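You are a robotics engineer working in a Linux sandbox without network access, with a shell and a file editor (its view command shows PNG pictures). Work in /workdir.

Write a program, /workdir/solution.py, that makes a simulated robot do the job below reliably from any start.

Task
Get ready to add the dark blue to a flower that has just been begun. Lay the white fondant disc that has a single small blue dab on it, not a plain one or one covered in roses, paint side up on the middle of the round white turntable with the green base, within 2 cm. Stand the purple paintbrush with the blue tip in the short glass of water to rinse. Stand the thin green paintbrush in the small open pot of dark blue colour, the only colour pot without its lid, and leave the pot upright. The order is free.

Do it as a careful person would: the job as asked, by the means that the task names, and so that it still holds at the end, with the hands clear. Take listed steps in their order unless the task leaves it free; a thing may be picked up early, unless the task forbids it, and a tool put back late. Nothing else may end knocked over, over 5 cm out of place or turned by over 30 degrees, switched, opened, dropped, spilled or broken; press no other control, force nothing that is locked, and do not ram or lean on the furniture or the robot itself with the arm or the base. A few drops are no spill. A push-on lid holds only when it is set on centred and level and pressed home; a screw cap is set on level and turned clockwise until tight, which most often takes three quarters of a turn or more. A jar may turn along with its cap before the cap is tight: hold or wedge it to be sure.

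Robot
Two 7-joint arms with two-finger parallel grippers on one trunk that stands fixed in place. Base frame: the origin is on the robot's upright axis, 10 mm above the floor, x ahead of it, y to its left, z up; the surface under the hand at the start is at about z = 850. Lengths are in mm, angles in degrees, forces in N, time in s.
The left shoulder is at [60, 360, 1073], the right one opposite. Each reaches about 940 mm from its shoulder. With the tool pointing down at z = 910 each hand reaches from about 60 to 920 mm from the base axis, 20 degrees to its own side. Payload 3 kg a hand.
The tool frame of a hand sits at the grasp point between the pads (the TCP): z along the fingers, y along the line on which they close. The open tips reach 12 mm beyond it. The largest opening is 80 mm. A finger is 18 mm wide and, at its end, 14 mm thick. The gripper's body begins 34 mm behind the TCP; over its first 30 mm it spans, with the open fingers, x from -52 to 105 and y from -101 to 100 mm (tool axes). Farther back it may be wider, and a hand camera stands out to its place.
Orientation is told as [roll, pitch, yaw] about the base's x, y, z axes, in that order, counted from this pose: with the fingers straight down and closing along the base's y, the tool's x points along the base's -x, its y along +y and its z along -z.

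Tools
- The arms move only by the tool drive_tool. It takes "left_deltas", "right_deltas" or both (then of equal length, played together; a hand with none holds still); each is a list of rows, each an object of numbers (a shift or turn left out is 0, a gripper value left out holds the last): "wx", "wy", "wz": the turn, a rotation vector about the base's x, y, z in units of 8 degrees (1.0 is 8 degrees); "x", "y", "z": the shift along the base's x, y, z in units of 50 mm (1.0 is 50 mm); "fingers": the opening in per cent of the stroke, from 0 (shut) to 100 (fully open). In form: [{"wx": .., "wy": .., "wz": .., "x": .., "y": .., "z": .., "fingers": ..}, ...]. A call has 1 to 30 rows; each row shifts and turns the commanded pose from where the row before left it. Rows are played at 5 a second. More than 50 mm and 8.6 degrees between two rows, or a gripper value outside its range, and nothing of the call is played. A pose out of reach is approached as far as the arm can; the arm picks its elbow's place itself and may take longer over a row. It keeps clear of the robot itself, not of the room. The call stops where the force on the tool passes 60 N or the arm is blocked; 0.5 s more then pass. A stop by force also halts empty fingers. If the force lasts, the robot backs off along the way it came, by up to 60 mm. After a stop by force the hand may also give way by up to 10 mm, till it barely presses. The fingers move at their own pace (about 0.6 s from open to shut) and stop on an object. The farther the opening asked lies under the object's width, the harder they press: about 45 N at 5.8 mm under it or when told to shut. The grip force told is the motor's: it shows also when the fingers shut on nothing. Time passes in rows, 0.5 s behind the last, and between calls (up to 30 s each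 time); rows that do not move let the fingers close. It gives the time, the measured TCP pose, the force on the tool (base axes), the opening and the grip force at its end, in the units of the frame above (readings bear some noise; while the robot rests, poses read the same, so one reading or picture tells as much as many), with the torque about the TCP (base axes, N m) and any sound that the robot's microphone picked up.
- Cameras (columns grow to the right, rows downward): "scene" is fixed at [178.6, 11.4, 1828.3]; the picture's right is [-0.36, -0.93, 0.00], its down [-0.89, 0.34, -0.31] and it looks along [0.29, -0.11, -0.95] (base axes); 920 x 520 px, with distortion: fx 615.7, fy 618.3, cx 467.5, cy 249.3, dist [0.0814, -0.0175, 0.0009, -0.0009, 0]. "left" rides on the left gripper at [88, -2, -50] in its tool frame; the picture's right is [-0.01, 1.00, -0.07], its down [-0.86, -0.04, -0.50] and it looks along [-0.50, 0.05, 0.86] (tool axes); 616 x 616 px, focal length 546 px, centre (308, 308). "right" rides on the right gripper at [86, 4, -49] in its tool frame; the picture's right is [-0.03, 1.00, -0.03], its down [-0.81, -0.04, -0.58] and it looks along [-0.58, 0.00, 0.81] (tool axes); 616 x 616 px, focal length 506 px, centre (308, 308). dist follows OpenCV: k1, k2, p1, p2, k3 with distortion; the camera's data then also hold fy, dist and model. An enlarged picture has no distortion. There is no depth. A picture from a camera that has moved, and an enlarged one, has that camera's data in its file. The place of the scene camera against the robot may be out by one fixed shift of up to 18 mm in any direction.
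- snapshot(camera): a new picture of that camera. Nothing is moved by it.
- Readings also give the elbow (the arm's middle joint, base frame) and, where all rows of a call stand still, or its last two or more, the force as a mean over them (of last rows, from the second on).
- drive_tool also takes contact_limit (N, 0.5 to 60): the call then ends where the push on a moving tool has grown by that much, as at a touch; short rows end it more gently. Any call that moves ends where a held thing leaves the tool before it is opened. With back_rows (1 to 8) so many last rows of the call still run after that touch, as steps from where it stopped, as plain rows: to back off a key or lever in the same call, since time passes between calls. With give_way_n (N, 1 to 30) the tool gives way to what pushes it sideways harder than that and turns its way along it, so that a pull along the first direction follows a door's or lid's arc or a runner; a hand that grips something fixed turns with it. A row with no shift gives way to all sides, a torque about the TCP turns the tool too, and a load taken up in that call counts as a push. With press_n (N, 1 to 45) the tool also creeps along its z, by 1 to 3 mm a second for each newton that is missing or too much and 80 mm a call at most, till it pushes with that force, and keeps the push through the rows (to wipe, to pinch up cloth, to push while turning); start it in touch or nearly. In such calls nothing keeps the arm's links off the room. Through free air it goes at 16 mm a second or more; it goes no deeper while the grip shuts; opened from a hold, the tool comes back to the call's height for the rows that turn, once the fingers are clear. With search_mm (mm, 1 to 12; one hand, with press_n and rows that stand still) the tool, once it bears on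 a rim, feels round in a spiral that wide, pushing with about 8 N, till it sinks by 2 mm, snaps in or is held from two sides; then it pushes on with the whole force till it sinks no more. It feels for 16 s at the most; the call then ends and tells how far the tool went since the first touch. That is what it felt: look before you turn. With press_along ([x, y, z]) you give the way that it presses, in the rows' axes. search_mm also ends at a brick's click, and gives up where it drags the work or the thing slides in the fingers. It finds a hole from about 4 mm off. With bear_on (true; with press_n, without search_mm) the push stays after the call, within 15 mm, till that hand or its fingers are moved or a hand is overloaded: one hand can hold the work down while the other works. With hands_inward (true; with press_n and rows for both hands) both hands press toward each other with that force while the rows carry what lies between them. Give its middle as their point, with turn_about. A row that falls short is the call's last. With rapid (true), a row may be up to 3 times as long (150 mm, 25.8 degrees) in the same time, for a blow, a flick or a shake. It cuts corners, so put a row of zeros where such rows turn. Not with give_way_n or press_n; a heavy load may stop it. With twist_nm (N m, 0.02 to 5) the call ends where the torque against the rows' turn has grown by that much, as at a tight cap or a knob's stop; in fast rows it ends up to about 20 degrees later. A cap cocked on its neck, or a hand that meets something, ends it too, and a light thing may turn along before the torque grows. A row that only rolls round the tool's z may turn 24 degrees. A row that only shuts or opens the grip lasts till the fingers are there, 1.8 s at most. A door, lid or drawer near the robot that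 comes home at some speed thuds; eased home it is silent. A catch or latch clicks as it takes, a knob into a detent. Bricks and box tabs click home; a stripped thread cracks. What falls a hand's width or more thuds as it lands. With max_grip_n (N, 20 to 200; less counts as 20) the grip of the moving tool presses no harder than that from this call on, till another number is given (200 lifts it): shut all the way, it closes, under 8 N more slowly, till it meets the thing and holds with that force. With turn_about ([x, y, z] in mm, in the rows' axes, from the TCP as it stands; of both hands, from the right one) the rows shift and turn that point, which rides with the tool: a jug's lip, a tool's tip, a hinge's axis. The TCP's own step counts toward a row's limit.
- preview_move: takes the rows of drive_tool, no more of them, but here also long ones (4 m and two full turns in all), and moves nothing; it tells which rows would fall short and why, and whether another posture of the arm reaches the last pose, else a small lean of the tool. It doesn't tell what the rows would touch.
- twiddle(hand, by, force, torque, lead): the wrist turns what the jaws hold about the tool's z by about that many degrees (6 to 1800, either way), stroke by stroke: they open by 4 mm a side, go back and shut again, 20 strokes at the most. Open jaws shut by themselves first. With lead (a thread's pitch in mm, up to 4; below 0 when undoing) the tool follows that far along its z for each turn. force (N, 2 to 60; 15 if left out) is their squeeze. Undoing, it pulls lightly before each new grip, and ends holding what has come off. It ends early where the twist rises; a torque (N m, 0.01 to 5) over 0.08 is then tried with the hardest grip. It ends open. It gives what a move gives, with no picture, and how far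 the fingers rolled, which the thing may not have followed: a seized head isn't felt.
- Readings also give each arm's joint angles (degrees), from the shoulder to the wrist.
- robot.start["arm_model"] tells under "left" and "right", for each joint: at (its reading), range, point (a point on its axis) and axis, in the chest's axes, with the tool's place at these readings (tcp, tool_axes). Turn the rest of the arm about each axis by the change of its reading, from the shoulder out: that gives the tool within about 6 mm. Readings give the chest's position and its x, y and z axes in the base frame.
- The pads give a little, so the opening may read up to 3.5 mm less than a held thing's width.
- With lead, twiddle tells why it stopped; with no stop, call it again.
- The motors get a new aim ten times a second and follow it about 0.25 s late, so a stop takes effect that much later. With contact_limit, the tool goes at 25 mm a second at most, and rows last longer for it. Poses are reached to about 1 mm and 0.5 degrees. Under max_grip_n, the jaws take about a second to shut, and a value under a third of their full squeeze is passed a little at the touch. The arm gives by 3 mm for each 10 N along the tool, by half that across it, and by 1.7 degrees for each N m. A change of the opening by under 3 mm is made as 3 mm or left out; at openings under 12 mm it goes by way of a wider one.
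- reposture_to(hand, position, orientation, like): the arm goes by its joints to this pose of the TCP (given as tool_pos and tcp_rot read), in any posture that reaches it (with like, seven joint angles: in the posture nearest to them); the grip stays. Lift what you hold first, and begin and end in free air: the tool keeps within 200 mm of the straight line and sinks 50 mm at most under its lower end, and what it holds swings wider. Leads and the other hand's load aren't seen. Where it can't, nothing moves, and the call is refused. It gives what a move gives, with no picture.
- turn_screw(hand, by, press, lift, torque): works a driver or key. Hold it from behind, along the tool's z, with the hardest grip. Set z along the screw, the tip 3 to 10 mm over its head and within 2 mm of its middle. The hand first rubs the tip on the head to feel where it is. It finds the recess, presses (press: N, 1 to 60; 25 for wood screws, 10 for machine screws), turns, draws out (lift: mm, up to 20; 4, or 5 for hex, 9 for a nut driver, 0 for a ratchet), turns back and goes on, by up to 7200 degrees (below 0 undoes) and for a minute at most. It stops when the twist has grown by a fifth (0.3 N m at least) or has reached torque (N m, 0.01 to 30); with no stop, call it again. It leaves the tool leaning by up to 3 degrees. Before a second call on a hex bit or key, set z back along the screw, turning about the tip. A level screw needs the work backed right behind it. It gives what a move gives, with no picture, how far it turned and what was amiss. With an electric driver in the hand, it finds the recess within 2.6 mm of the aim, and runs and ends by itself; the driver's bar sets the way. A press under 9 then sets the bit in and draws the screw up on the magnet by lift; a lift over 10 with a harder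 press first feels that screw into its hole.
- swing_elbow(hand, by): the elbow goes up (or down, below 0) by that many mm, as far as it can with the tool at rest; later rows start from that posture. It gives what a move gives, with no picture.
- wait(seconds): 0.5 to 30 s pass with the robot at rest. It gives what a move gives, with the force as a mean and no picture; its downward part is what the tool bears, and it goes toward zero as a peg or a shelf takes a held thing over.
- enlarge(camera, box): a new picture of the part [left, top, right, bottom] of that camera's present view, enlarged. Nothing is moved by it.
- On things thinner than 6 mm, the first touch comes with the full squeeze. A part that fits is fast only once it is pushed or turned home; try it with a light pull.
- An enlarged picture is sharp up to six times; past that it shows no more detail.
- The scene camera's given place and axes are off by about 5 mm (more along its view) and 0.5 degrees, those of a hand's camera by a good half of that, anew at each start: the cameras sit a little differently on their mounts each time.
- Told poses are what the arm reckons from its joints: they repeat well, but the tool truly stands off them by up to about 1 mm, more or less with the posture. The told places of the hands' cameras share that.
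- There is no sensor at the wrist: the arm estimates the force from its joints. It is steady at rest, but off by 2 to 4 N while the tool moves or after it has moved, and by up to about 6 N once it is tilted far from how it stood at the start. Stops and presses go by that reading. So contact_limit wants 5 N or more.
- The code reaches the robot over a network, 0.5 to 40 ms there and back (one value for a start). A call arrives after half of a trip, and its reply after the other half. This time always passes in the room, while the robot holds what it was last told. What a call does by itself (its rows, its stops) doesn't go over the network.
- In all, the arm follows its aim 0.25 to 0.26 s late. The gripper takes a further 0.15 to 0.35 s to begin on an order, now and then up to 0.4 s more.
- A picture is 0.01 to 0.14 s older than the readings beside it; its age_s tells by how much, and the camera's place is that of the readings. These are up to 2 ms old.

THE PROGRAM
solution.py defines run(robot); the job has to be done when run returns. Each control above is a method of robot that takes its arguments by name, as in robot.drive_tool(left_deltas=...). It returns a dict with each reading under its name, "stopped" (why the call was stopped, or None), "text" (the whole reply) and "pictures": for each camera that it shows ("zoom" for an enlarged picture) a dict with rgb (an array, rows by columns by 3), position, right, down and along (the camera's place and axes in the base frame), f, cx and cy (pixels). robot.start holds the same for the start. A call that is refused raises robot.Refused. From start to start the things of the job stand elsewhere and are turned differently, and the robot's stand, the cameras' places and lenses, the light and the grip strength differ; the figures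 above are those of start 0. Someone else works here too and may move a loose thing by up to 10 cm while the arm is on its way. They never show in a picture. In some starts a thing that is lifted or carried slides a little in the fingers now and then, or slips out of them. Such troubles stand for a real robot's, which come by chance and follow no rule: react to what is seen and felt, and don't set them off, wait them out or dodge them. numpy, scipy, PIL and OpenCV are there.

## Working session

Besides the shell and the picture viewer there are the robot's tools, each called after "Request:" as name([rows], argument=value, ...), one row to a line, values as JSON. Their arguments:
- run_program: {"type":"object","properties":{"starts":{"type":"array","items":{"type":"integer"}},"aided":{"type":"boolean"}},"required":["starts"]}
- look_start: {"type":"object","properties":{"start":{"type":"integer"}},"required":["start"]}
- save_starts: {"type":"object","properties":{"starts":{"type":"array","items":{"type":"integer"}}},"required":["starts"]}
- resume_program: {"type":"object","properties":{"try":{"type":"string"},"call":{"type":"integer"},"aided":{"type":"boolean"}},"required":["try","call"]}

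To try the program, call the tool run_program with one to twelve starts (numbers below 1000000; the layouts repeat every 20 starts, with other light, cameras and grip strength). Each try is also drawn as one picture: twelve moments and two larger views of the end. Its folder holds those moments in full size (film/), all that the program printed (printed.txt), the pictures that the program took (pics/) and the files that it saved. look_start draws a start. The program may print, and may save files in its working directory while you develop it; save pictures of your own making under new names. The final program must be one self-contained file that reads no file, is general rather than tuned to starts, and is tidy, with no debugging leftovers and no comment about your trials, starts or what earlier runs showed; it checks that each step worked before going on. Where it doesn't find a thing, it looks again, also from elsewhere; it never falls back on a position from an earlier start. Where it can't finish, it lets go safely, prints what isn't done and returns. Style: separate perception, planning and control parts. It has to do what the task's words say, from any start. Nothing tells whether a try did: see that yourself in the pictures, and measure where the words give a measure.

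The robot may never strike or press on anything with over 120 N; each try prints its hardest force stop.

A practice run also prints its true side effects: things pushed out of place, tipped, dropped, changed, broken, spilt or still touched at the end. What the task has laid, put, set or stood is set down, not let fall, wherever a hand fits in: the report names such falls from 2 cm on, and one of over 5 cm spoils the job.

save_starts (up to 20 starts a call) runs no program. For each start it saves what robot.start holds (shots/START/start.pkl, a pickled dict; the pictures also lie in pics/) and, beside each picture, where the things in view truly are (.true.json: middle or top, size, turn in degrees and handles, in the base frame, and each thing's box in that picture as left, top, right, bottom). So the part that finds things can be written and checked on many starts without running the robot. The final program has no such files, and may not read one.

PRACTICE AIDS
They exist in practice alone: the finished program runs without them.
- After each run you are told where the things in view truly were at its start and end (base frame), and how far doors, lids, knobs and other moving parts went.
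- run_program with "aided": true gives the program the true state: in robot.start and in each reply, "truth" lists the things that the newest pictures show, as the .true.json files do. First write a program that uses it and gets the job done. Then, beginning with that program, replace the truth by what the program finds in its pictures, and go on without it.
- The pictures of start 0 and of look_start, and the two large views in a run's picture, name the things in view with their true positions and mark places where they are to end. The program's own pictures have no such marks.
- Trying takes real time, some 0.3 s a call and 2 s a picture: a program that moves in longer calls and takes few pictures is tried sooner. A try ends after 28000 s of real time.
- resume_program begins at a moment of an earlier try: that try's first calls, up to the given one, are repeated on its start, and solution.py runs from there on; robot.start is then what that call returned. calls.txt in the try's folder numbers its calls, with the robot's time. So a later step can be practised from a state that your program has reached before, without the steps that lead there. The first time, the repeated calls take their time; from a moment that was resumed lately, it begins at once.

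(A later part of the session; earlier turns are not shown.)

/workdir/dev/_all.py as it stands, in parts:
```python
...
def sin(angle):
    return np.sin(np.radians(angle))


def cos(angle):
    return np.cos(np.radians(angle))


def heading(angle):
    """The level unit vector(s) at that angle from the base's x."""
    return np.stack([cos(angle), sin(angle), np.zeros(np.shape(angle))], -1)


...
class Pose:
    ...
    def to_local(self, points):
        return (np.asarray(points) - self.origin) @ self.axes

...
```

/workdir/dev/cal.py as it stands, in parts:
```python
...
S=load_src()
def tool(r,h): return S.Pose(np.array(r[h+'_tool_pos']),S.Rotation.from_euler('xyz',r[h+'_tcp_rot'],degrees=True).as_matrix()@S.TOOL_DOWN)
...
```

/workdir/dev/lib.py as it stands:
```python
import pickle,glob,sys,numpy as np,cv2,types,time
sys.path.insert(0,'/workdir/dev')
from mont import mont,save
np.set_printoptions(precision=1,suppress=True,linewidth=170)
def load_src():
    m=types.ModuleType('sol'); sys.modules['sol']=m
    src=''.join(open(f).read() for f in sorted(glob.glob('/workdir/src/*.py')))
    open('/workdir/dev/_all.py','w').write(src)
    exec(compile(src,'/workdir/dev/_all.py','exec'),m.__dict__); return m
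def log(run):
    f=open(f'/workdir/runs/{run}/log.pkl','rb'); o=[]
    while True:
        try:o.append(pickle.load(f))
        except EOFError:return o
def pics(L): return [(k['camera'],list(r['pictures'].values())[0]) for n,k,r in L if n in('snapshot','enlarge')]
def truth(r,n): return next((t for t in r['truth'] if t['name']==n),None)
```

Request:
run_program(starts=[1,2,3,4,5,6], aided=true)

```text
start 1: the program ran to its end; ended at 230 s after 127 calls; force stops 0; side effects: none; picture: runs/008_start1/film.png
truly, at the start (base frame, mm): part-painted topper middle [529.0, 24.0, 854.0], turned 60.0 degrees; turntable top top [450.0, -329.0, 902.0], turned -91.0 degrees; purple paintbrush middle [643.0, -129.0, 856.0], turned -57.0 degrees; water glass middle [393.0, -102.0, 892.0], turned 155.0 degrees; green liner brush middle [456.0, 197.0, 856.0], turned -91.0 degrees; gel colour pot middle [374.0, 17.0, 870.0], turned 155.0 degrees; turntable plate middle [450.0, -329.0, 896.0], turned to -0.0 degrees (shut 0.0, open 360.0); orange wash brush middle [615.0, -432.0, 856.0], turned 178.0 degrees; pink dusting brush middle [621.0, -478.0, 856.0], turned 174.0 degrees; fondant lump middle [611.0, 310.0, 863.0]; paint palette middle [712.0, 80.0, 859.0], turned -120.0 degrees; cocktail stick middle [720.0, 262.0, 857.0], turned 10.0 degrees; cocktail stick middle [733.0, 264.0, 857.0], turned 11.0 degrees; stick dish middle [739.0, 266.0, 856.0], turned -80.0 degrees; cocktail stick middle [745.0, 267.0, 857.0], turned 10.0 degrees; cocktail stick middle [759.0, 269.0, 857.0], turned 12.0 degrees
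truly, at the end (base frame, mm): part-painted topper middle [452.0, -327.0, 904.0], turned 60.0 degrees; turntable top top [450.0, -329.0, 902.0], turned -91.0 degrees; purple paintbrush middle [410.0, -109.0, 921.0], turned 165.0 degrees; water glass middle [393.0, -102.0, 892.0], turned 155.0 degrees; green liner brush middle [354.0, 35.0, 916.0], turned -43.0 degrees; gel colour pot middle [374.0, 17.0, 870.0], turned 155.0 degrees; turntable plate middle [450.0, -329.0, 896.0], turned to 0.1 degrees (shut 0.0, open 360.0); icing turntable middle [450.0, -329.0, 871.0], turned -91.0 degrees
truly, parts that move: turntable plate turns from 0 (shut) to 360 (open) degrees: -0 at the start, -0 to 0.1 on the way, 0.1 at the end
Done.

start 2: the program ran to its end; ended at 253 s after 133 calls; force stops 0; side effects: none; picture: runs/008_start2/film.png
truly, at the start (base frame, mm): part-painted topper middle [540.0, -24.0, 855.0], turned 171.0 degrees; turntable top top [496.0, -275.0, 902.0], turned -92.0 degrees; purple paintbrush middle [695.0, -81.0, 856.0], turned -59.0 degrees; water glass middle [657.0, -221.0, 892.0], turned 50.0 degrees; green liner brush middle [517.0, 251.0, 856.0], turned -92.0 degrees; gel colour pot middle [580.0, 76.0, 870.0], turned -126.0 degrees; turntable plate middle [496.0, -275.0, 897.0], turned to -0.0 degrees (shut 0.0, open 360.0); icing turntable middle [496.0, -275.0, 871.0], turned -92.0 degrees; orange wash brush middle [659.0, -383.0, 856.0], turned 177.0 degrees; fondant lump middle [675.0, 359.0, 863.0]; paint palette middle [770.0, 130.0, 860.0], turned -44.0 degrees; pink dusting brush middle [663.0, -428.0, 856.0], turned 173.0 degrees; gold dust pan middle [772.0, -209.0, 859.0], turned -62.0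 degrees; cocktail stick middle [758.0, 306.0, 857.0], turned -34.0 degrees; cocktail stick middle [769.0, 298.0, 857.0], turned -34.0 degrees; stick dish middle [774.0, 295.0, 857.0], turned -124.0 degrees
truly, at the end (base frame, mm): part-painted topper middle [495.0, -276.0, 905.0], turned 171.0 degrees; turntable top top [496.0, -275.0, 902.0], turned -92.0 degrees; purple paintbrush middle [660.0, -203.0, 922.0], turned -96.0 degrees; water glass middle [657.0, -221.0, 892.0], turned 50.0 degrees; green liner brush middle [580.0, 49.0, 913.0], turned 71.0 degrees; gel colour pot middle [580.0, 77.0, 870.0], turned -126.0 degrees; turntable plate middle [496.0, -275.0, 897.0], turned to -0.2 degrees (shut 0.0, open 360.0); icing turntable middle [496.0, -275.0, 871.0], turned -92.0 degrees
truly, parts that move: turntable plate turns from 0 (shut) to 360 (open) degrees: -0 at the start, -0.2 to -0 on the way, -0.2 at the end
Done.

start 3: the program ran to its end; ended at 276 s after 172 calls; force stops 0; side effects: none; picture: runs/008_start3/film.png
truly, at the start (base frame, mm): part-painted topper middle [606.0, 120.0, 857.0], turned -2.0 degrees; turntable top top [490.0, -297.0, 905.0], turned -89.0 degrees; purple paintbrush middle [678.0, -92.0, 859.0], turned -56.0 degrees; water glass middle [371.0, -92.0, 895.0], turned 62.0 degrees; green liner brush middle [481.0, 229.0, 859.0], turned -89.0 degrees; gel colour pot middle [384.0, -211.0, 873.0], turned 71.0 degrees; turntable plate middle [490.0, -297.0, 899.0], turned to -0.0 degrees (shut 0.0, open 360.0); icing turntable middle [490.0, -297.0, 874.0], turned -89.0 degrees; orange wash brush middle [658.0, -395.0, 859.0], turned 180.0 degrees; paint palette middle [747.0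, 122.0, 862.0], turned -76.0 degrees; pink dusting brush middle [665.0, -441.0, 859.0], turned 176.0 degrees; plain topper middle [720.0, -61.0, 857.0], turned -91.0 degrees; fondant lump middle [633.0, 346.0, 866.0]; gold dust pan middle [792.0, -192.0, 861.0], turned -33.0 degrees; purple lid middle [859.0, -226.0, 889.0], turned -78.0 degrees; cocktail stick middle [732.0, 322.0, 860.0], turned -4.0 degrees
truly, at the end (base frame, mm): part-painted topper middle [492.0, -297.0, 907.0], turned -2.0 degrees; turntable top top [490.0, -297.0, 905.0], turned -89.0 degrees; purple paintbrush middle [364.0, -74.0, 924.0], turned -61.0 degrees; water glass middle [371.0, -92.0, 895.0], turned 62.0 degrees; green liner brush middle [348.0, -190.0, 859.0], turned 151.0 degrees; gel colour pot middle [382.0, -213.0, 873.0], turned 71.0 degrees; turntable plate middle [490.0, -297.0, 899.0], turned to -0.3 degrees (shut 0.0, open 360.0); icing turntable middle [490.0, -297.0, 874.0], turned -89.0 degrees
truly, parts that move: turntable plate turns from 0 (shut) to 360 (open) degrees: -0 at the start, -0.3 to -0 on the way, -0.3 at the end
is no clear way to take the green brush
green brush: there is no clear way to take the green brush
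green brush: there is no clear way to take the green brush
green brush: there is no clear way to take the green brush
green brush: there is no clear way to take the green brush
green brush: there is no clear way to take the green brush
green brush: there is no clear way to take the green brush
green brush: there is no clear way to take the green brush
green brush: there is no clear way to take the green brush
green brush: there is no clear way to take the green brush
green brush: there is no clear way to take the green brush
Not done: the green brush is not in its place at the open colour pot.

start 4: the program ran to its end; ended at 500 s after 279 calls; force stops 0; side effects: brush green is still touched; picture: runs/008_start4/film.png
truly, at the start (base frame, mm): part-painted topper middle [498.0, 109.0, 866.0], turned 74.0 degrees; turntable top top [501.0, -292.0, 914.0], turned -85.0 degrees; purple paintbrush middle [675.0, -76.0, 868.0], turned -52.0 degrees; water glass middle [495.0, -101.0, 904.0], turned -20.0 degrees; green liner brush middle [458.0, 232.0, 868.0], turned -85.0 degrees; gel colour pot middle [323.0, 181.0, 882.0], turned 59.0 degrees; turntable plate middle [501.0, -292.0, 909.0], turned to -0.0 degrees (shut 0.0, open 360.0); fondant lump middle [602.0, 359.0, 875.0]; cocktail stick middle [732.0, 317.0, 869.0], turned 6.0 degrees; cocktail stick middle [745.0, 318.0, 869.0], turned 6.0 degrees; icing turntable middle [501.0, -292.0, 883.0], turned -85.0 degrees; paint palette middle [735.0, 146.0, 871.0], turned -71.0 degrees; stick dish middle [752.0, 319.0, 868.0], turned -84.0 degrees; cocktail stick middle [758.0, 320.0, 869.0], turned 5.0 degrees; cocktail stick middle [772.0, 321.0, 869.0], turned 7.0 degrees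; orange wash brush middle [675.0, -379.0, 868.0], turned -176.0 degrees
truly, at the end (base frame, mm): part-painted topper middle [501.0, -291.0, 916.0], turned 69.0 degrees; turntable top top [501.0, -292.0, 914.0], turned -85.0 degrees; purple paintbrush middle [513.0, -107.0, 933.0], turned 168.0 degrees; water glass middle [496.0, -101.0, 904.0], turned -20.0 degrees; green liner brush middle [82.0, 63.0, 143.0], turned -126.0 degrees; gel colour pot middle [323.0, 181.0, 882.0], turned 59.0 degrees; turntable plate middle [501.0, -292.0, 909.0], turned to 0.0 degrees (shut 0.0, open 360.0); icing turntable middle [501.0, -292.0, 883.0], turned -85.0 degrees
truly, parts that move: turntable plate turns from 0 (shut) to 360 (open) degrees: -0 at the start, -0 to -0 on the way, 0 at the end
dabbed disc: the dabbed disc is not under the hand
green brush: it does not show in its place
green brush: the green brush is nowhere to be seen
green brush: the green brush is nowhere to be seen
Not done: the green brush is not in its place at the open colour pot.

start 5: the program ran to its end; ended at 498 s after 272 calls; force stops 0; side effects: brush green was dropped, not set down; picture: runs/008_start5/film.png
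truly, at the start (base frame, mm): part-painted topper middle [590.0, 62.0, 864.0], turned 27.0 degrees; turntable top top [530.0, -270.0, 912.0], turned -91.0 degrees; purple paintbrush middle [723.0, -71.0, 866.0], turned -57.0 degrees; water glass middle [555.0, -141.0, 902.0], turned -53.0 degrees; green liner brush middle [535.0, 256.0, 866.0], turned -91.0 degrees; gel colour pot middle [382.0, 248.0, 880.0], turned 131.0 degrees; turntable plate middle [530.0, -270.0, 907.0], turned to -0.0 degrees (shut 0.0, open 360.0); icing turntable middle [530.0, -270.0, 881.0], turned -91.0 degrees; orange wash brush middle [696.0, -373.0, 866.0], turned 178.0 degrees; gold dust pan middle [786.0, -215.0, 869.0], turned -69.0 degrees; pink dusting brush middle [701.0, -419.0, 866.0], turned 174.0 degrees; fondant lump middle [690.0, 369.0, 873.0]
truly, at the end (base frame, mm): part-painted topper middle [533.0, -268.0, 914.0], turned 60.0 degrees; turntable top top [531.0, -271.0, 912.0], turned -91.0 degrees; purple paintbrush middle [558.0, -122.0, 932.0], turned -97.0 degrees; water glass middle [555.0, -141.0, 902.0], turned -53.0 degrees; gel colour pot middle [383.0, 248.0, 880.0], turned 130.0 degrees; turntable plate middle [531.0, -271.0, 907.0], turned to -0.6 degrees (shut 0.0, open 360.0); icing turntable middle [531.0, -271.0, 881.0], turned -91.0 degrees
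truly, parts that move: turntable plate turns from 0 (shut) to 360 (open) degrees: -0 at the start, -0.6 to -0 on the way, -0.6 at the end
green brush: it does not show in its place
green brush: the green brush is nowhere to be seen
green brush: the green brush is nowhere to be seen
Not done: the green brush is not in its place at the open colour pot.

start 6: the program ran to its end; ended at 528 s after 289 calls; force stops 0; side effects: brush green leans, it doesn't stand upright; picture: runs/008_start6/film.png
truly, at the start (base frame, mm): part-painted topper middle [511.0, 113.0, 870.0], turned 110.0 degrees; turntable top top [564.0, -229.0, 917.0], turned -85.0 degrees; purple paintbrush middle [735.0, -11.0, 871.0], turned -51.0 degrees; water glass middle [610.0, -42.0, 907.0], turned 35.0 degrees; green liner brush middle [515.0, 295.0, 871.0], turned -85.0 degrees; gel colour pot middle [618.0, 273.0, 885.0], turned -152.0 degrees; turntable plate middle [564.0, -229.0, 912.0], turned to -0.0 degrees (shut 0.0, open 360.0); icing turntable middle [564.0, -229.0, 886.0], turned -85.0 degrees; fondant lump middle [657.0, 423.0, 879.0]; orange wash brush middle [739.0, -314.0, 871.0], turned -176.0 degrees; plain topper middle [768.0, 25.0, 870.0], turned -117.0 degrees; fondant rolling pin middle [689.0, 523.0, 880.0], turned 98.0 degrees; cocktail stick middle [764.0, 380.0, 872.0], turned 9.0 degrees; gold dust pan middle [842.0, -92.0, 874.0], turned -30.0 degrees
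truly, at the end (base frame, mm): part-painted topper middle [562.0, -229.0, 920.0], turned 111.0 degrees; turntable top top [564.0, -229.0, 917.0], turned -84.0 degrees; purple paintbrush middle [600.0, -26.0, 937.0], turned -52.0 degrees; water glass middle [610.0, -42.0, 907.0], turned 35.0 degrees; green liner brush middle [625.0, 239.0, 929.0], turned 79.0 degrees; gel colour pot middle [618.0, 273.0, 885.0], turned -152.0 degrees; fondant lump middle [657.0, 423.0, 879.0]; cocktail stick middle [764.0, 380.0, 872.0], turned 9.0 degrees; cocktail stick middle [777.0, 382.0, 872.0], turned 9.0 degrees; stick dish middle [783.0, 383.0, 872.0], turned -81.0 degrees; paint palette middle [796.0, 211.0, 875.0], turned -97.0 degrees; plain topper middle [768.0, 25.0, 870.0], turned -117.0 degrees; turntable plate middle [564.0, -229.0, 912.0], turned to 0.5 degrees (shut 0.0, open 360.0); pink lid middle [908.0, 43.0, 901.0], turned -88.0 degrees
truly, parts that move: turntable plate turns from 0 (shut) to 360 (open) degrees: -0 at the start, -0 to 0.5 on the way, 0.5 at the end
~~~~^^^^^^^^^^^^^^^^^^
  File "solution.py", line 1696, in run
    undone = Job(robot).work()
  File "solution.py", line 1688, in work
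    undone = [kind for kind in DESTINATION if not self.is_done(kind)]
                                                  ~~~~~~~~~~~~^^^^^^
  File "solution.py", line 1718, in g
    try: r = f(*a, **k)
             ~^^^^^^^^^
  File "solution.py", line 1640, in is_done
    place = self.locate(DESTINATION[kind])
  File "solution.py", line 1718, in g
    try: r = f(*a, **k)
             ~^^^^^^^^^
  File "solution.py", line 1487, in locate
    raise NotFound(f"the {kind.name} is nowhere to be seen")
<run_path>.NotFound: the open colour pot is nowhere to be seen
```

```bash
cd /workdir; for s in 3 4 5 6; do echo == $s; grep -n -i -E "green|pot" runs/008_start$s/out.txt | grep -v offset_in | sed -n 4,16p | cut -c1-170; done
```

```text
== 3
20:  #60 115.6 trace_in_hand(green brush[7.) -> Trace([40.1, -0.5, 37.2],7.06)
21:  #60 115.6 grip_brush(green brush[48) -> Hold(green brush[7.0, 0.0, 18.0] way[0.86, -0.0, 0.5] s1.32 tip[72.9, -0.0, 56.4])
22:  #63 123.5 locate(open colour po) -> open colour pot[382.4, -210.2, 890.0] s1.00
23:  #64 123.5 trace_in_hand(green brush[7.) -> Trace([41.1, -0.4, 37.9],7.28)
26:  #67 129.2 trace_in_hand(green brush[7.) -> Trace([40.9, 0.2, 37.8],6.48)
28:  #69 131.3 trace_in_hand(green brush[7.) -> Trace([40.9, 0.2, 37.8],6.50)
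32:  #73 136.2 let_go(green brush[35) -> None
33:  #76 140.9 locate(open colour po) -> open colour pot[381.1, -212.6, 890.0] s1.16
34:  #79 143.3 standing(green brush) -> None
35:  #81 146.9 standing(green brush) -> None
36:  #81 146.9 is_done(green brush) -> False
37:green brush: it does not show in its place
38:  #81 146.9 choose_grasp(green brush[35) -> Choice(3.25,right,P[361.2, -228.1, 927.7] tilt5 yaw-140)
== 4
46:  #102 180.1 trace_in_hand(green brush[6.) -> Trace([39.7, 0.4, 37.1],7.02)
47:  #102 180.1 grip_brush(green brush[45) -> Hold(green brush[6.6, 0.0, 17.9] way[0.86, -0.0, 0.5] s1.31 tip[72.5, 0.0, 56.3])
48:  #105 185.6 locate(open colour po) -> open colour pot[322.9, 182.2, 899.4] s1.32
49:  #106 185.6 trace_in_hand(green brush[6.) -> Trace([39.7, 0.1, 37.1],7.21)
52:  #109 193.5 trace_in_hand(green brush[6.) -> Trace([39.7, 0.6, 37.1],6.98)
56:  #113 198.5 let_go(green brush[29) -> None
57:  #116 204.8 locate(open colour po) -> open colour pot[323.1, 182.4, 899.4] s1.30
58:  #119 209.1 standing(green brush) -> None
59:  #121 211.9 standing(green brush) -> None
60:  #121 211.9 is_done(green brush) -> False
61:green brush: it does not show in its place
62:  #121 211.9 choose_grasp(green brush[29) -> Choice(0.38,right,P[287.6, 169.4, 939.2] tilt30 yaw-160)
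63:  #185 333.4 locate RAISED the green brush is nowhere to be seen
== 5
40:  #94 178.1 trace_in_hand(green brush[7.) -> Trace([40.9, -0.5, 36.9],7.07)
41:  #94 178.1 grip_brush(green brush[53) -> Hold(green brush[7.8, 0.0, 17.7] way[0.86, -0.0, 0.5] s1.32 tip[73.7, -0.0, 56.0])
42:  #97 183.5 locate(open colour po) -> open colour pot[381.7, 248.9, 898.3] s1.33
43:  #98 183.5 trace_in_hand(green brush[7.) -> Trace([41.1, -0.2, 37.0],7.25)
46:  #101 191.1 trace_in_hand(green brush[7.) -> Trace([40.7, 0.3, 36.8],6.20)
48:  #103 193.3 trace_in_hand(green brush[7.) -> Trace([40.9, 0.4, 36.9],6.05)
50:  #105 194.6 trace_in_hand(green brush[7.) -> Trace([40.9, 0.4, 36.9],6.09)
54:  #109 199.7 let_go(green brush[35) -> None
55:  #112 205.3 locate(open colour po) -> open colour pot[382.2, 249.3, 898.3] s1.32
56:  #115 209.6 standing(green brush) -> None
57:  #117 216.1 standing(green brush) -> None
58:  #117 216.1 is_done(green brush) -> False
59:green brush: it does not show in its place
== 6
56:  #121 213.6 trace_in_hand(green brush[36) -> Trace([66.7, -0.5, 62.0],6.86)
57:  #121 213.6 grip_brush(green brush[51) -> Hold(green brush[35.8, 0.0, 39.5] way[0.81, 0.0, 0.59] s1.33 tip[97.5, 0.0, 84.3])
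58:  #124 219.9 locate(open colour po) -> open colour pot[618.4, 272.9, 904.4] s1.35
59:  #125 219.9 trace_in_hand(green brush[35) -> Trace([66.9, 0.4, 62.2],6.90)
62:  #128 225.4 trace_in_hand(green brush[35) -> Trace([66.9, 0.4, 62.2],6.94)
66:  #132 230.5 let_go(green brush[62) -> None
67:  #207 374.7 locate RAISED the open colour pot is nowhere to be seen
68:  #207 374.7 is_done RAISED the open colour pot is nowhere to be seen
69:green brush: the open colour pot is nowhere to be seen
75:  #289 527.6 locate RAISED the open colour pot is nowhere to be seen
76:  #289 527.6 is_done RAISED the open colour pot is nowhere to be seen
96:<run_path>.NotFound: the open colour pot is nowhere to be seen
```

```bash
cd /workdir/dev && cat > tr.py <<'E'
from cal import *
run,a,b=sys.argv[1],int(sys.argv[2]),int(sys.argv[3]); names=sys.argv[4:] or ['green liner brush','gel colour pot']
L=log(run)
for i in range(a,min(b+1,len(L))):
    n,k,r=L[i]
    h='left' if 'left_deltas' in k else 'right' if 'right_deltas' in k else None
    s=f'{i} {n[:5]} '
    if h: s+=f"{h[0]} t{r['clock']} p{r[h+'_tool_pos']} F{r[h+'_contact_force']} w{r[h+'_gripper_width']} g{r[h+'_finger_force']} {'STOP' if r['stopped'] else ''}"
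    for nm in names:
        t=truth(r,nm) if r.get('truth') else None
        if t: s+=f" | {nm[:5]} {t['centre']} {t.get('foot_top_z')} y{t.get('yaw')}"
    print(s)
E
python3 - <<'E'
from cal import *
L=log('008_start6')
print([t for t in L[0][2]['truth'] if t['name'] in('green liner brush','gel colour pot')][:2])
E
```

```text
[{'name': 'green liner brush', 'centre': [515.0, 295.0, 871.0], 'size': [8.0, 8.0, 152.0], 'yaw': -85.0, 'tilt': 90, 'foot_top_z': [867.0, 876.0]}, {'name': 'gel colour pot', 'centre': [618.0, 273.0, 885.0], 'size': [35.0, 35.0, 36.0], 'yaw': -152.0, 'tilt': 0, 'foot_top_z': [867.0, 903.0]}]
```

```bash
cd /workdir/dev && sed -i "s/ y{t.get('yaw')}\"/ y{t.get('yaw')} t{t.get('tilt')}\"/" tr.py; echo 3; python3 tr.py 008_start3 66 76; echo 4;python3 tr.py 008_start4 108 116; echo 5; python3 tr.py 008_start5 100 112; echo 6; python3 tr.py 008_start6 127 135; echo 0; python3 tr.py 007_start0 67 75
```

```text
3
66 drive l t129.2 p[362.5, -227.1, 992.7] F[-1.5, -1.6, -1.0] w6.0 g47.6  | green [357.0, -231.0, 975.0] [901.0, 1049.0] y40.0 t163 | gel c [384.0, -211.0, 873.0] [855.0, 891.0] y71.0 t0
67 snaps  | green [357.0, -231.0, 975.0] [901.0, 1049.0] y40.0 t163 | gel c [384.0, -211.0, 873.0] [855.0, 891.0] y71.0 t0
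68 drive l t131.3 p[361.6, -228.4, 996.3] F[-0.2, 0.0, 0.5] w6.0 g48.5  | green [361.0, -229.0, 978.0] [912.0, 1043.0] y40.0 t147 | gel c [384.0, -211.0, 873.0] [855.0, 891.0] y71.0 t0
69 snaps  | green [361.0, -229.0, 978.0] [912.0, 1043.0] y40.0 t147 | gel c [384.0, -211.0, 873.0] [855.0, 891.0] y71.0 t0
70 snaps  | green [361.0, -229.0, 978.0] [912.0, 1043.0] y40.0 t147 | gel c [384.0, -211.0, 873.0] [855.0, 891.0] y71.0 t0
71 drive l t134.7 p[373.9, -217.5, 952.8] F[-1.5, -1.2, 0.3] w6.0 g48.5  | green [373.0, -218.0, 934.0] [869.0, 1000.0] y40.0 t147 | gel c [382.0, -213.0, 873.0] [855.0, 891.0] y71.0 t0
72 snaps  | green [373.0, -218.0, 934.0] [869.0, 1000.0] y40.0 t147 | gel c [382.0, -213.0, 873.0] [855.0, 891.0] y71.0 t0
73 drive l t136.2 p[373.7, -217.2, 952.6] F[-0.9, -0.4, -0.1] w22.0 g0.1  | green [348.0, -190.0, 859.0] [853.0, 864.0] y151.0 t89 | gel c [382.0, -213.0, 873.0] [855.0, 891.0] y71.0 t0
74 drive l t138.3 p[393.1, -201.0, 1002.3] F[-0.3, 0.0, -0.9] w22.0 g0.1  | green [348.0, -190.0, 859.0] [853.0, 864.0] y151.0 t89 | gel c [382.0, -213.0, 873.0] [855.0, 891.0] y71.0 t0
75 drive l t140.9 p[403.6, -170.0, 1064.0] F[0.9, 2.2, -0.9] w22.0 g0.0  | green [348.0, -190.0, 859.0] [853.0, 864.0] y151.0 t89 | gel c [382.0, -213.0, 873.0] [855.0, 891.0] y71.0 t0
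76 snaps  | green [348.0, -190.0, 859.0] [853.0, 864.0] y151.0 t89 | gel c [382.0, -213.0, 873.0] [855.0, 891.0] y71.0 t0
4
108 drive l t193.5 p[298.7, 173.1, 1000.5] F[0.0, 2.9, 0.9] w6.1 g50.1  | green [293.0, 171.0, 984.0] [912.0, 1057.0] y20.0 t159 | gel c [323.0, 181.0, 882.0] [864.0, 900.0] y59.0 t0
109 snaps  | green [293.0, 171.0, 984.0] [912.0, 1057.0] y20.0 t159 | gel c [323.0, 181.0, 882.0] [864.0, 900.0] y59.0 t0
110 snaps  | green [293.0, 171.0, 984.0] [912.0, 1057.0] y20.0 t159 | gel c [323.0, 181.0, 882.0] [864.0, 900.0] y59.0 t0
111 drive l t196.9 p[314.2, 179.2, 957.3] F[0.0, 3.2, 1.3] w6.1 g50.4  | green [308.0, 177.0, 941.0] [868.0, 1013.0] y21.0 t160 | gel c [323.0, 181.0, 882.0] [864.0, 900.0] y59.0 t0
112 snaps  | green [308.0, 177.0, 941.0] [868.0, 1013.0] y21.0 t160 | gel c [323.0, 181.0, 882.0] [864.0, 900.0] y59.0 t0
113 drive l t198.5 p[314.2, 179.2, 957.3] F[-0.1, 3.1, 1.4] w22.0 g0.1  | green [91.0, 57.0, 141.0] [135.0, 148.0] y-126.0 t89 | gel c [323.0, 181.0, 882.0] [864.0, 900.0] y59.0 t0
114 drive l t200.6 p[347.0, 191.1, 999.5] F[-3.0, 0.2, 1.4] w22.0 g0.0  | green [91.0, 57.0, 143.0] [137.0, 149.0] y-126.0 t89 | gel c [323.0, 181.0, 882.0] [864.0, 900.0] y59.0 t0
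115 drive l t204.8 p[321.0, 179.5, 1089.6] F[1.9, -1.0, 0.6] w22.0 g0.1  | green [90.0, 57.0, 143.0] [137.0, 149.0] y-126.0 t89 | gel c [323.0, 181.0, 882.0] [864.0, 900.0] y59.0 t0
116 snaps  | green [90.0, 57.0, 143.0] [137.0, 149.0] y-126.0 t89 | gel c [323.0, 181.0, 882.0] [864.0, 900.0] y59.0 t0
5
100 drive l t191.1 p[361.9, 232.0, 1000.8] F[0.7, 0.1, -1.7] w6.0 g66.7  | green [358.0, 228.0, 983.0] [910.0, 1055.0] y39.0 t159 | gel c [382.0, 248.0, 880.0] [862.0, 898.0] y131.0 t0
101 snaps  | green [358.0, 228.0, 983.0] [910.0, 1055.0] y39.0 t159 | gel c [382.0, 248.0, 880.0] [862.0, 898.0] y131.0 t0
102 drive l t193.3 p[359.6, 230.3, 1006.3] F[-1.0, -1.0, -1.3] w6.0 g66.9  | green [360.0, 230.0, 987.0] [926.0, 1049.0] y40.0 t141 | gel c [382.0, 248.0, 880.0] [862.0, 898.0] y131.0 t0
103 snaps  | green [360.0, 230.0, 987.0] [926.0, 1049.0] y40.0 t141 | gel c [382.0, 248.0, 880.0] [862.0, 898.0] y131.0 t0
104 drive l t194.6 p[359.0, 230.3, 1008.0] F[-0.4, -0.3, -1.9] w6.0 g67.1  | green [360.0, 231.0, 989.0] [930.0, 1048.0] y39.0 t138 | gel c [382.0, 248.0, 880.0] [862.0, 898.0] y131.0 t0
105 snaps  | green [360.0, 231.0, 989.0] [930.0, 1048.0] y39.0 t138 | gel c [382.0, 248.0, 880.0] [862.0, 898.0] y131.0 t0
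106 snaps  | green [360.0, 231.0, 989.0] [930.0, 1048.0] y39.0 t138 | gel c [382.0, 248.0, 880.0] [862.0, 898.0] y131.0 t0
107 drive l t198.1 p[370.7, 239.1, 964.8] F[-0.6, 0.5, -2.0] w6.0 g67.0  | green [372.0, 240.0, 946.0] [887.0, 1005.0] y39.0 t138 | gel c [382.0, 248.0, 880.0] [862.0, 898.0] y131.0 t0
108 snaps  | green [372.0, 240.0, 946.0] [887.0, 1005.0] y39.0 t138 | gel c [382.0, 248.0, 880.0] [862.0, 898.0] y131.0 t0
109 drive l t199.7 p[370.7, 239.1, 964.8] F[-0.6, 0.5, -2.0] w21.9 g0.0  | green [98.0, 155.0, 50.0] [44.0, 56.0] y89.0 t90 | gel c [383.0, 248.0, 880.0] [862.0, 898.0] y130.0 t0
110 drive l t201.8 p[384.1, 250.9, 1017.2] F[-0.8, -0.5, -1.3] w21.9 g0.0  | green [98.0, 155.0, 50.0] [44.0, 56.0] y89.0 t90 | gel c [383.0, 248.0, 880.0] [862.0, 898.0] y130.0 t0
111 drive l t205.3 p[375.2, 243.5, 1080.4] F[-1.4, -0.8, -2.2] w21.9 g0.2  | green [98.0, 155.0, 50.0] [44.0, 56.0] y89.0 t90 | gel c [383.0, 248.0, 880.0] [862.0, 898.0] y130.0 t0
112 snaps  | green [98.0, 155.0, 50.0] [44.0, 56.0] y89.0 t90 | gel c [383.0, 248.0, 880.0] [862.0, 898.0] y130.0 t0
6
127 drive l t225.4 p[625.5, 233.9, 1040.3] F[1.5, -0.6, 0.2] w5.3 g67.1  | green [624.0, 240.0, 987.0] [914.0, 1059.0] y99.0 t160 | gel c [618.0, 273.0, 885.0] [867.0, 903.0] y-152.0 t0
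128 snaps  | green [624.0, 240.0, 987.0] [914.0, 1059.0] y99.0 t160 | gel c [618.0, 273.0, 885.0] [867.0, 903.0] y-152.0 t0
129 snaps  | green [624.0, 240.0, 987.0] [914.0, 1059.0] y99.0 t160 | gel c [618.0, 273.0, 885.0] [867.0, 903.0] y-152.0 t0
130 drive l t228.7 p[622.1, 249.4, 997.2] F[1.3, 0.1, 0.1] w5.3 g67.6  | green [620.0, 256.0, 944.0] [871.0, 1016.0] y99.0 t159 | gel c [618.0, 273.0, 885.0] [867.0, 903.0] y-152.0 t0
131 snaps  | green [620.0, 256.0, 944.0] [871.0, 1016.0] y99.0 t159 | gel c [618.0, 273.0, 885.0] [867.0, 903.0] y-152.0 t0
132 drive l t230.5 p[622.1, 249.4, 997.2] F[1.2, 0.0, 0.2] w22.2 g0.0  | green [625.0, 239.0, 929.0] [874.0, 984.0] y79.0 t133 | gel c [618.0, 273.0, 885.0] [867.0, 904.0] y-152.0 t0
133 drive l t232.6 p[616.5, 279.5, 1042.8] F[2.0, -0.5, -3.3] w22.2 g0.1  | green [625.0, 239.0, 929.0] [874.0, 984.0] y79.0 t133 | gel c [618.0, 273.0, 885.0] [867.0, 904.0] y-152.0 t0
134 drive l t235.6 p[617.4, 277.8, 1089.1] F[1.2, 0.1, -0.4] w22.2 g0.1  | green [625.0, 239.0, 929.0] [874.0, 984.0] y79.0 t133 | gel c [618.0, 273.0, 885.0] [867.0, 904.0] y-152.0 t0
135 snaps  | green [625.0, 239.0, 929.0] [874.0, 984.0] y79.0 t133 | gel c [618.0, 273.0, 885.0] [867.0, 904.0] y-152.0 t0
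0
67 drive l t138.6 p[391.6, -60.6, 986.9] F[3.0, 0.2, 0.8] w6.1 g45.1  | green [389.0, -65.0, 970.0] [897.0, 1042.0] y60.0 t159 | gel c [404.0, -39.0, 868.0] [850.0, 886.0] y111.0 t0
68 snaps  | green [389.0, -65.0, 970.0] [897.0, 1042.0] y60.0 t159 | gel c [404.0, -39.0, 868.0] [850.0, 886.0] y111.0 t0
69 snaps  | green [389.0, -65.0, 970.0] [897.0, 1042.0] y60.0 t159 | gel c [404.0, -39.0, 868.0] [850.0, 886.0] y111.0 t0
70 drive l t142.0 p[398.4, -47.6, 944.6] F[3.0, 0.4, 0.5] w6.1 g45.1  | green [396.0, -53.0, 927.0] [854.0, 1000.0] y61.0 t160 | gel c [404.0, -39.0, 868.0] [850.0, 886.0] y111.0 t0
71 snaps  | green [396.0, -53.0, 927.0] [854.0, 1000.0] y61.0 t160 | gel c [404.0, -39.0, 868.0] [850.0, 886.0] y111.0 t0
72 drive l t143.8 p[398.4, -47.7, 944.5] F[2.9, 0.4, 0.6] w22.1 g0.1  | green [391.0, -63.0, 915.0] [850.0, 980.0] y58.0 t146 | gel c [404.0, -39.0, 868.0] [850.0, 886.0] y111.0 t0
73 drive l t145.9 p[415.3, -15.9, 985.9] F[2.8, 1.3, 0.2] w22.1 g0.0  | green [391.0, -63.0, 915.0] [850.0, 980.0] y58.0 t146 | gel c [404.0, -39.0, 868.0] [850.0, 886.0] y111.0 t0
74 drive l t148.9 p[399.6, -43.5, 1076.0] F[-0.4, 2.0, -1.7] w22.1 g0.1  | green [391.0, -63.0, 915.0] [850.0, 980.0] y58.0 t146 | gel c [404.0, -39.0, 868.0] [850.0, 886.0] y111.0 t0
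75 snaps  | green [391.0, -63.0, 915.0] [850.0, 980.0] y58.0 t146 | gel c [404.0, -39.0, 868.0] [850.0, 886.0] y111.0 t0
```

```bash
cd /workdir/dev; cat > inhand.py <<'E'
from cal import *
def true_brush(t,kind):
    u=S.heading(t['yaw'])*S.sin(t['tilt'])+S.UP*S.cos(t['tilt'])
    return np.array(t['centre']),u
def show(run):
    L=log(run);last=L[0][2];prev=None
    for i,(n,k,r) in enumerate(L):
        if 'left_tool_pos' in r:last=r
        if n!='drive_tool':continue
        for h in S.HANDS:
            if last[h+'_finger_force']>1.5:
                P=tool(last,h)
                for nm in('green liner brush','purple paintbrush','part-painted topper'):
                    t=truth(r,nm)
                    if t and np.linalg.norm(P.to_local(t['centre']))<80:
                        c,u=true_brush(t,None);cl=P.to_local(c)
                        if nm!=prev:print('\n',run[-8:],nm[:5],end=': ');prev=nm
                        if 'brush' in nm:
                            zt=np.degrees(np.arccos(-P.axes[2,2]))
                            print(f'#{i} ({cl[0]:.0f},{cl[2]:.0f}) a{(180-t["tilt"])+(zt if P.axes[2,0]<0 else -zt):.0f} w{last[h+"_gripper_width"]}',end='; ')
                        else: print(f'#{i} ({cl[0]:.0f},{cl[2]:.0f}) t{t["tilt"]} g{last[h+"_finger_force"]}',end='; ')
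for run in sys.argv[1:]:show(run)
E
python3 inhand.py 007_start0 008_start{1,2,3,4,5,6}
python3 - <<'E'
from cal import *
ims=[]
for run,cs in (('008_start3',(60,64,67)),('008_start5',(94,98,101)),('008_start6',(128,131,135))):
    L=log(run)
    for c in cs:
        p=list(L[c][2]['pictures'].values())[0]['rgb']; ims.append(np.asarray(p)[0:420,150:470] if c!=135 else np.asarray(p)[100:520,150:470])
im=np.vstack([np.hstack(ims[0:5]),np.hstack(ims[5:]+[ims[0]*0])])
cv2.imwrite('/workdir/view/a.png',im[...,::-1])
E
```

```text
 7_start0 part-: #35 (0,9) t0 g3.8; #36 (-0,10) t0 g4.0; #37 (0,10) t0 g3.9; #39 (-0,10) t0 g4.0; #40 (-0,10) t0 g4.1; #41 (-0,10) t0 g4.5; #42 (-0,10) t0 g4.1; 
 7_start0 green: #60 (7,18) a60 w6.1; #62 (6,17) a60 w6.1; #63 (7,17) a58 w6.1; #66 (8,17) a61 w6.1; #67 (7,16) a61 w6.1; #70 (7,17) a60 w6.1; 
 7_start0 purpl: #91 (20,29) a54 w5.8; #93 (20,29) a54 w5.8; #94 (21,29) a52 w5.8; #97 (21,29) a54 w5.8; #98 (21,29) a54 w5.8; #101 (22,29) a54 w5.8; 
 8_start1 part-: #36 (-2,9) t0 g2.6; #38 (-2,9) t0 g3.6; #39 (-2,10) t0 g3.8; #40 (-2,10) t0 g4.0; #42 (-2,10) t0 g4.0; #43 (-2,9) t0 g4.0; #44 (-2,10) t0 g3.5; #45 (-2,10) t0 g4.0; 
 8_start1 purpl: #62 (33,37) a54 w5.7; #64 (33,38) a54 w5.7; #65 (33,38) a52 w5.7; #68 (33,38) a55 w5.7; #69 (33,38) a54 w5.7; #72 (32,38) a54 w5.7; 
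 8_start1 green: #96 (7,17) a58 w6.2; #99 (9,18) a61 w6.2; #100 (8,17) a61 w6.2; #101 (8,18) a61 w6.2; #104 (8,18) a61 w6.2; 
 8_start2 part-: #35 (-2,9) t0 g7.4; #36 (-3,9) t0 g6.8; #37 (-2,10) t0 g7.6; #39 (-2,9) t0 g7.5; #40 (-2,10) t0 g7.4; #41 (-2,9) t0 g7.7; #42 (-2,10) t0 g6.8; 
 8_start2 purpl: #60 (17,11) a85 w5.9; #62 (18,10) a85 w5.9; #63 (19,10) a78 w5.9; #66 (19,10) a85 w5.9; #67 (18,11) a85 w5.9; #68 (19,11) a85 w5.9; #70 (18,10) a85 w5.9; #73 (18,11) a85 w5.9; 
 8_start2 green: #94 (8,18) a60 w5.9; #96 (8,18) a60 w5.9; #97 (7,18) a58 w5.9; #100 (8,17) a61 w5.9; #101 (8,17) a61 w5.9; #104 (8,16) a61 w5.9; 
 8_start3 part-: #34 (-1,10) t0 g4.8; #35 (-0,10) t0 g4.9; #36 (-1,10) t0 g4.6; #38 (-1,11) t0 g4.6; #39 (-1,10) t0 g5.3; #40 (-1,10) t0 g4.8; #41 (-1,10) t0 g4.9; 
 8_start3 green: #59 (7,16) a60 w6.1; #61 (6,17) a60 w6.1; #62 (8,17) a75 w6.0; #65 (7,17) a61 w6.0; #66 (7,17) a61 w6.0; #68 (8,17) a61 w6.0; #71 (8,17) a60 w6.0; 
 8_start3 purpl: #108 (31,36) a54 w5.5; #110 (31,36) a54 w5.5; #111 (31,37) a53 w5.5; #114 (30,36) a55 w5.5; #115 (30,36) a54 w5.5; #116 (30,36) a54 w5.5; #119 (31,36) a55 w5.5; 
 8_start4 part-: #46 (1,11) t0 g6.9; #47 (1,10) t0 g6.6; #48 (1,11) t0 g6.2; #50 (0,10) t0 g6.1; #51 (0,10) t0 g6.2; #52 (0,11) t0 g6.7; #53 (0,11) t0 g7.2; 
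 8_start4 purpl: #70 (39,35) a60 w5.4; #72 (40,35) a60 w5.4; #73 (39,35) a58 w5.4; #76 (40,36) a60 w5.4; #77 (39,36) a60 w5.4; #80 (39,36) a60 w5.4; 
 8_start4 green: #101 (6,16) a60 w6.1; #103 (6,16) a61 w6.1; #104 (6,16) a56 w6.1; #107 (6,17) a60 w6.1; #108 (6,17) a61 w6.1; #111 (5,17) a60 w6.1; 
 8_start5 part-: #36 (-0,11) t0 g3.2; #38 (-0,11) t0 g4.2; #39 (-0,11) t0 g4.5; #40 (-1,11) t0 g4.4; #42 (-1,11) t0 g4.5; #43 (-0,10) t0 g4.7; #44 (-1,11) t0 g4.8; #45 (-1,11) t0 g4.8; 
 8_start5 purpl: #62 (24,28) a60 w5.7; #64 (24,28) a60 w5.4; #65 (24,28) a58 w5.4; #68 (24,27) a60 w5.4; #69 (24,27) a61 w5.4; #72 (24,27) a60 w5.4; 
 8_start5 green: #93 (8,17) a60 w6.0; #95 (7,17) a61 w6.0; #96 (7,18) a57 w6.0; #99 (8,17) a61 w6.0; #100 (7,17) a61 w6.0; #102 (7,18) a61 w6.0; #104 (7,18) a61 w6.0; #107 (7,17) a60 w6.0; 
 8_start6 part-: #34 (-2,10) t0 g8.0; #59 (-2,10) t0 g3.3; #61 (-2,10) t0 g12.5; #62 (-2,9) t0 g12.9; #63 (-3,10) t0 g11.6; #65 (-2,10) t0 g12.7; #66 (-2,10) t0 g12.2; #67 (-2,9) t0 g12.7; #68 (-2,10) t0 g12.8; 
 8_start6 purpl: #86 (46,13) a85 w5.3; #88 (46,13) a85 w5.3; #89 (46,13) a80 w5.3; #92 (50,14) a100 w5.3; #93 (49,14) a85 w5.3; #94 (49,14) a85 w5.3; #96 (49,13) a85 w5.3; #99 (49,13) a85 w5.3; 
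 8_start6 green: #120 (35,41) a54 w5.3; #122 (36,40) a54 w5.3; #123 (35,40) a50 w5.3; #126 (35,41) a55 w5.3; #127 (35,40) a54 w5.3; #130 (35,40) a55 w5.3; 
```

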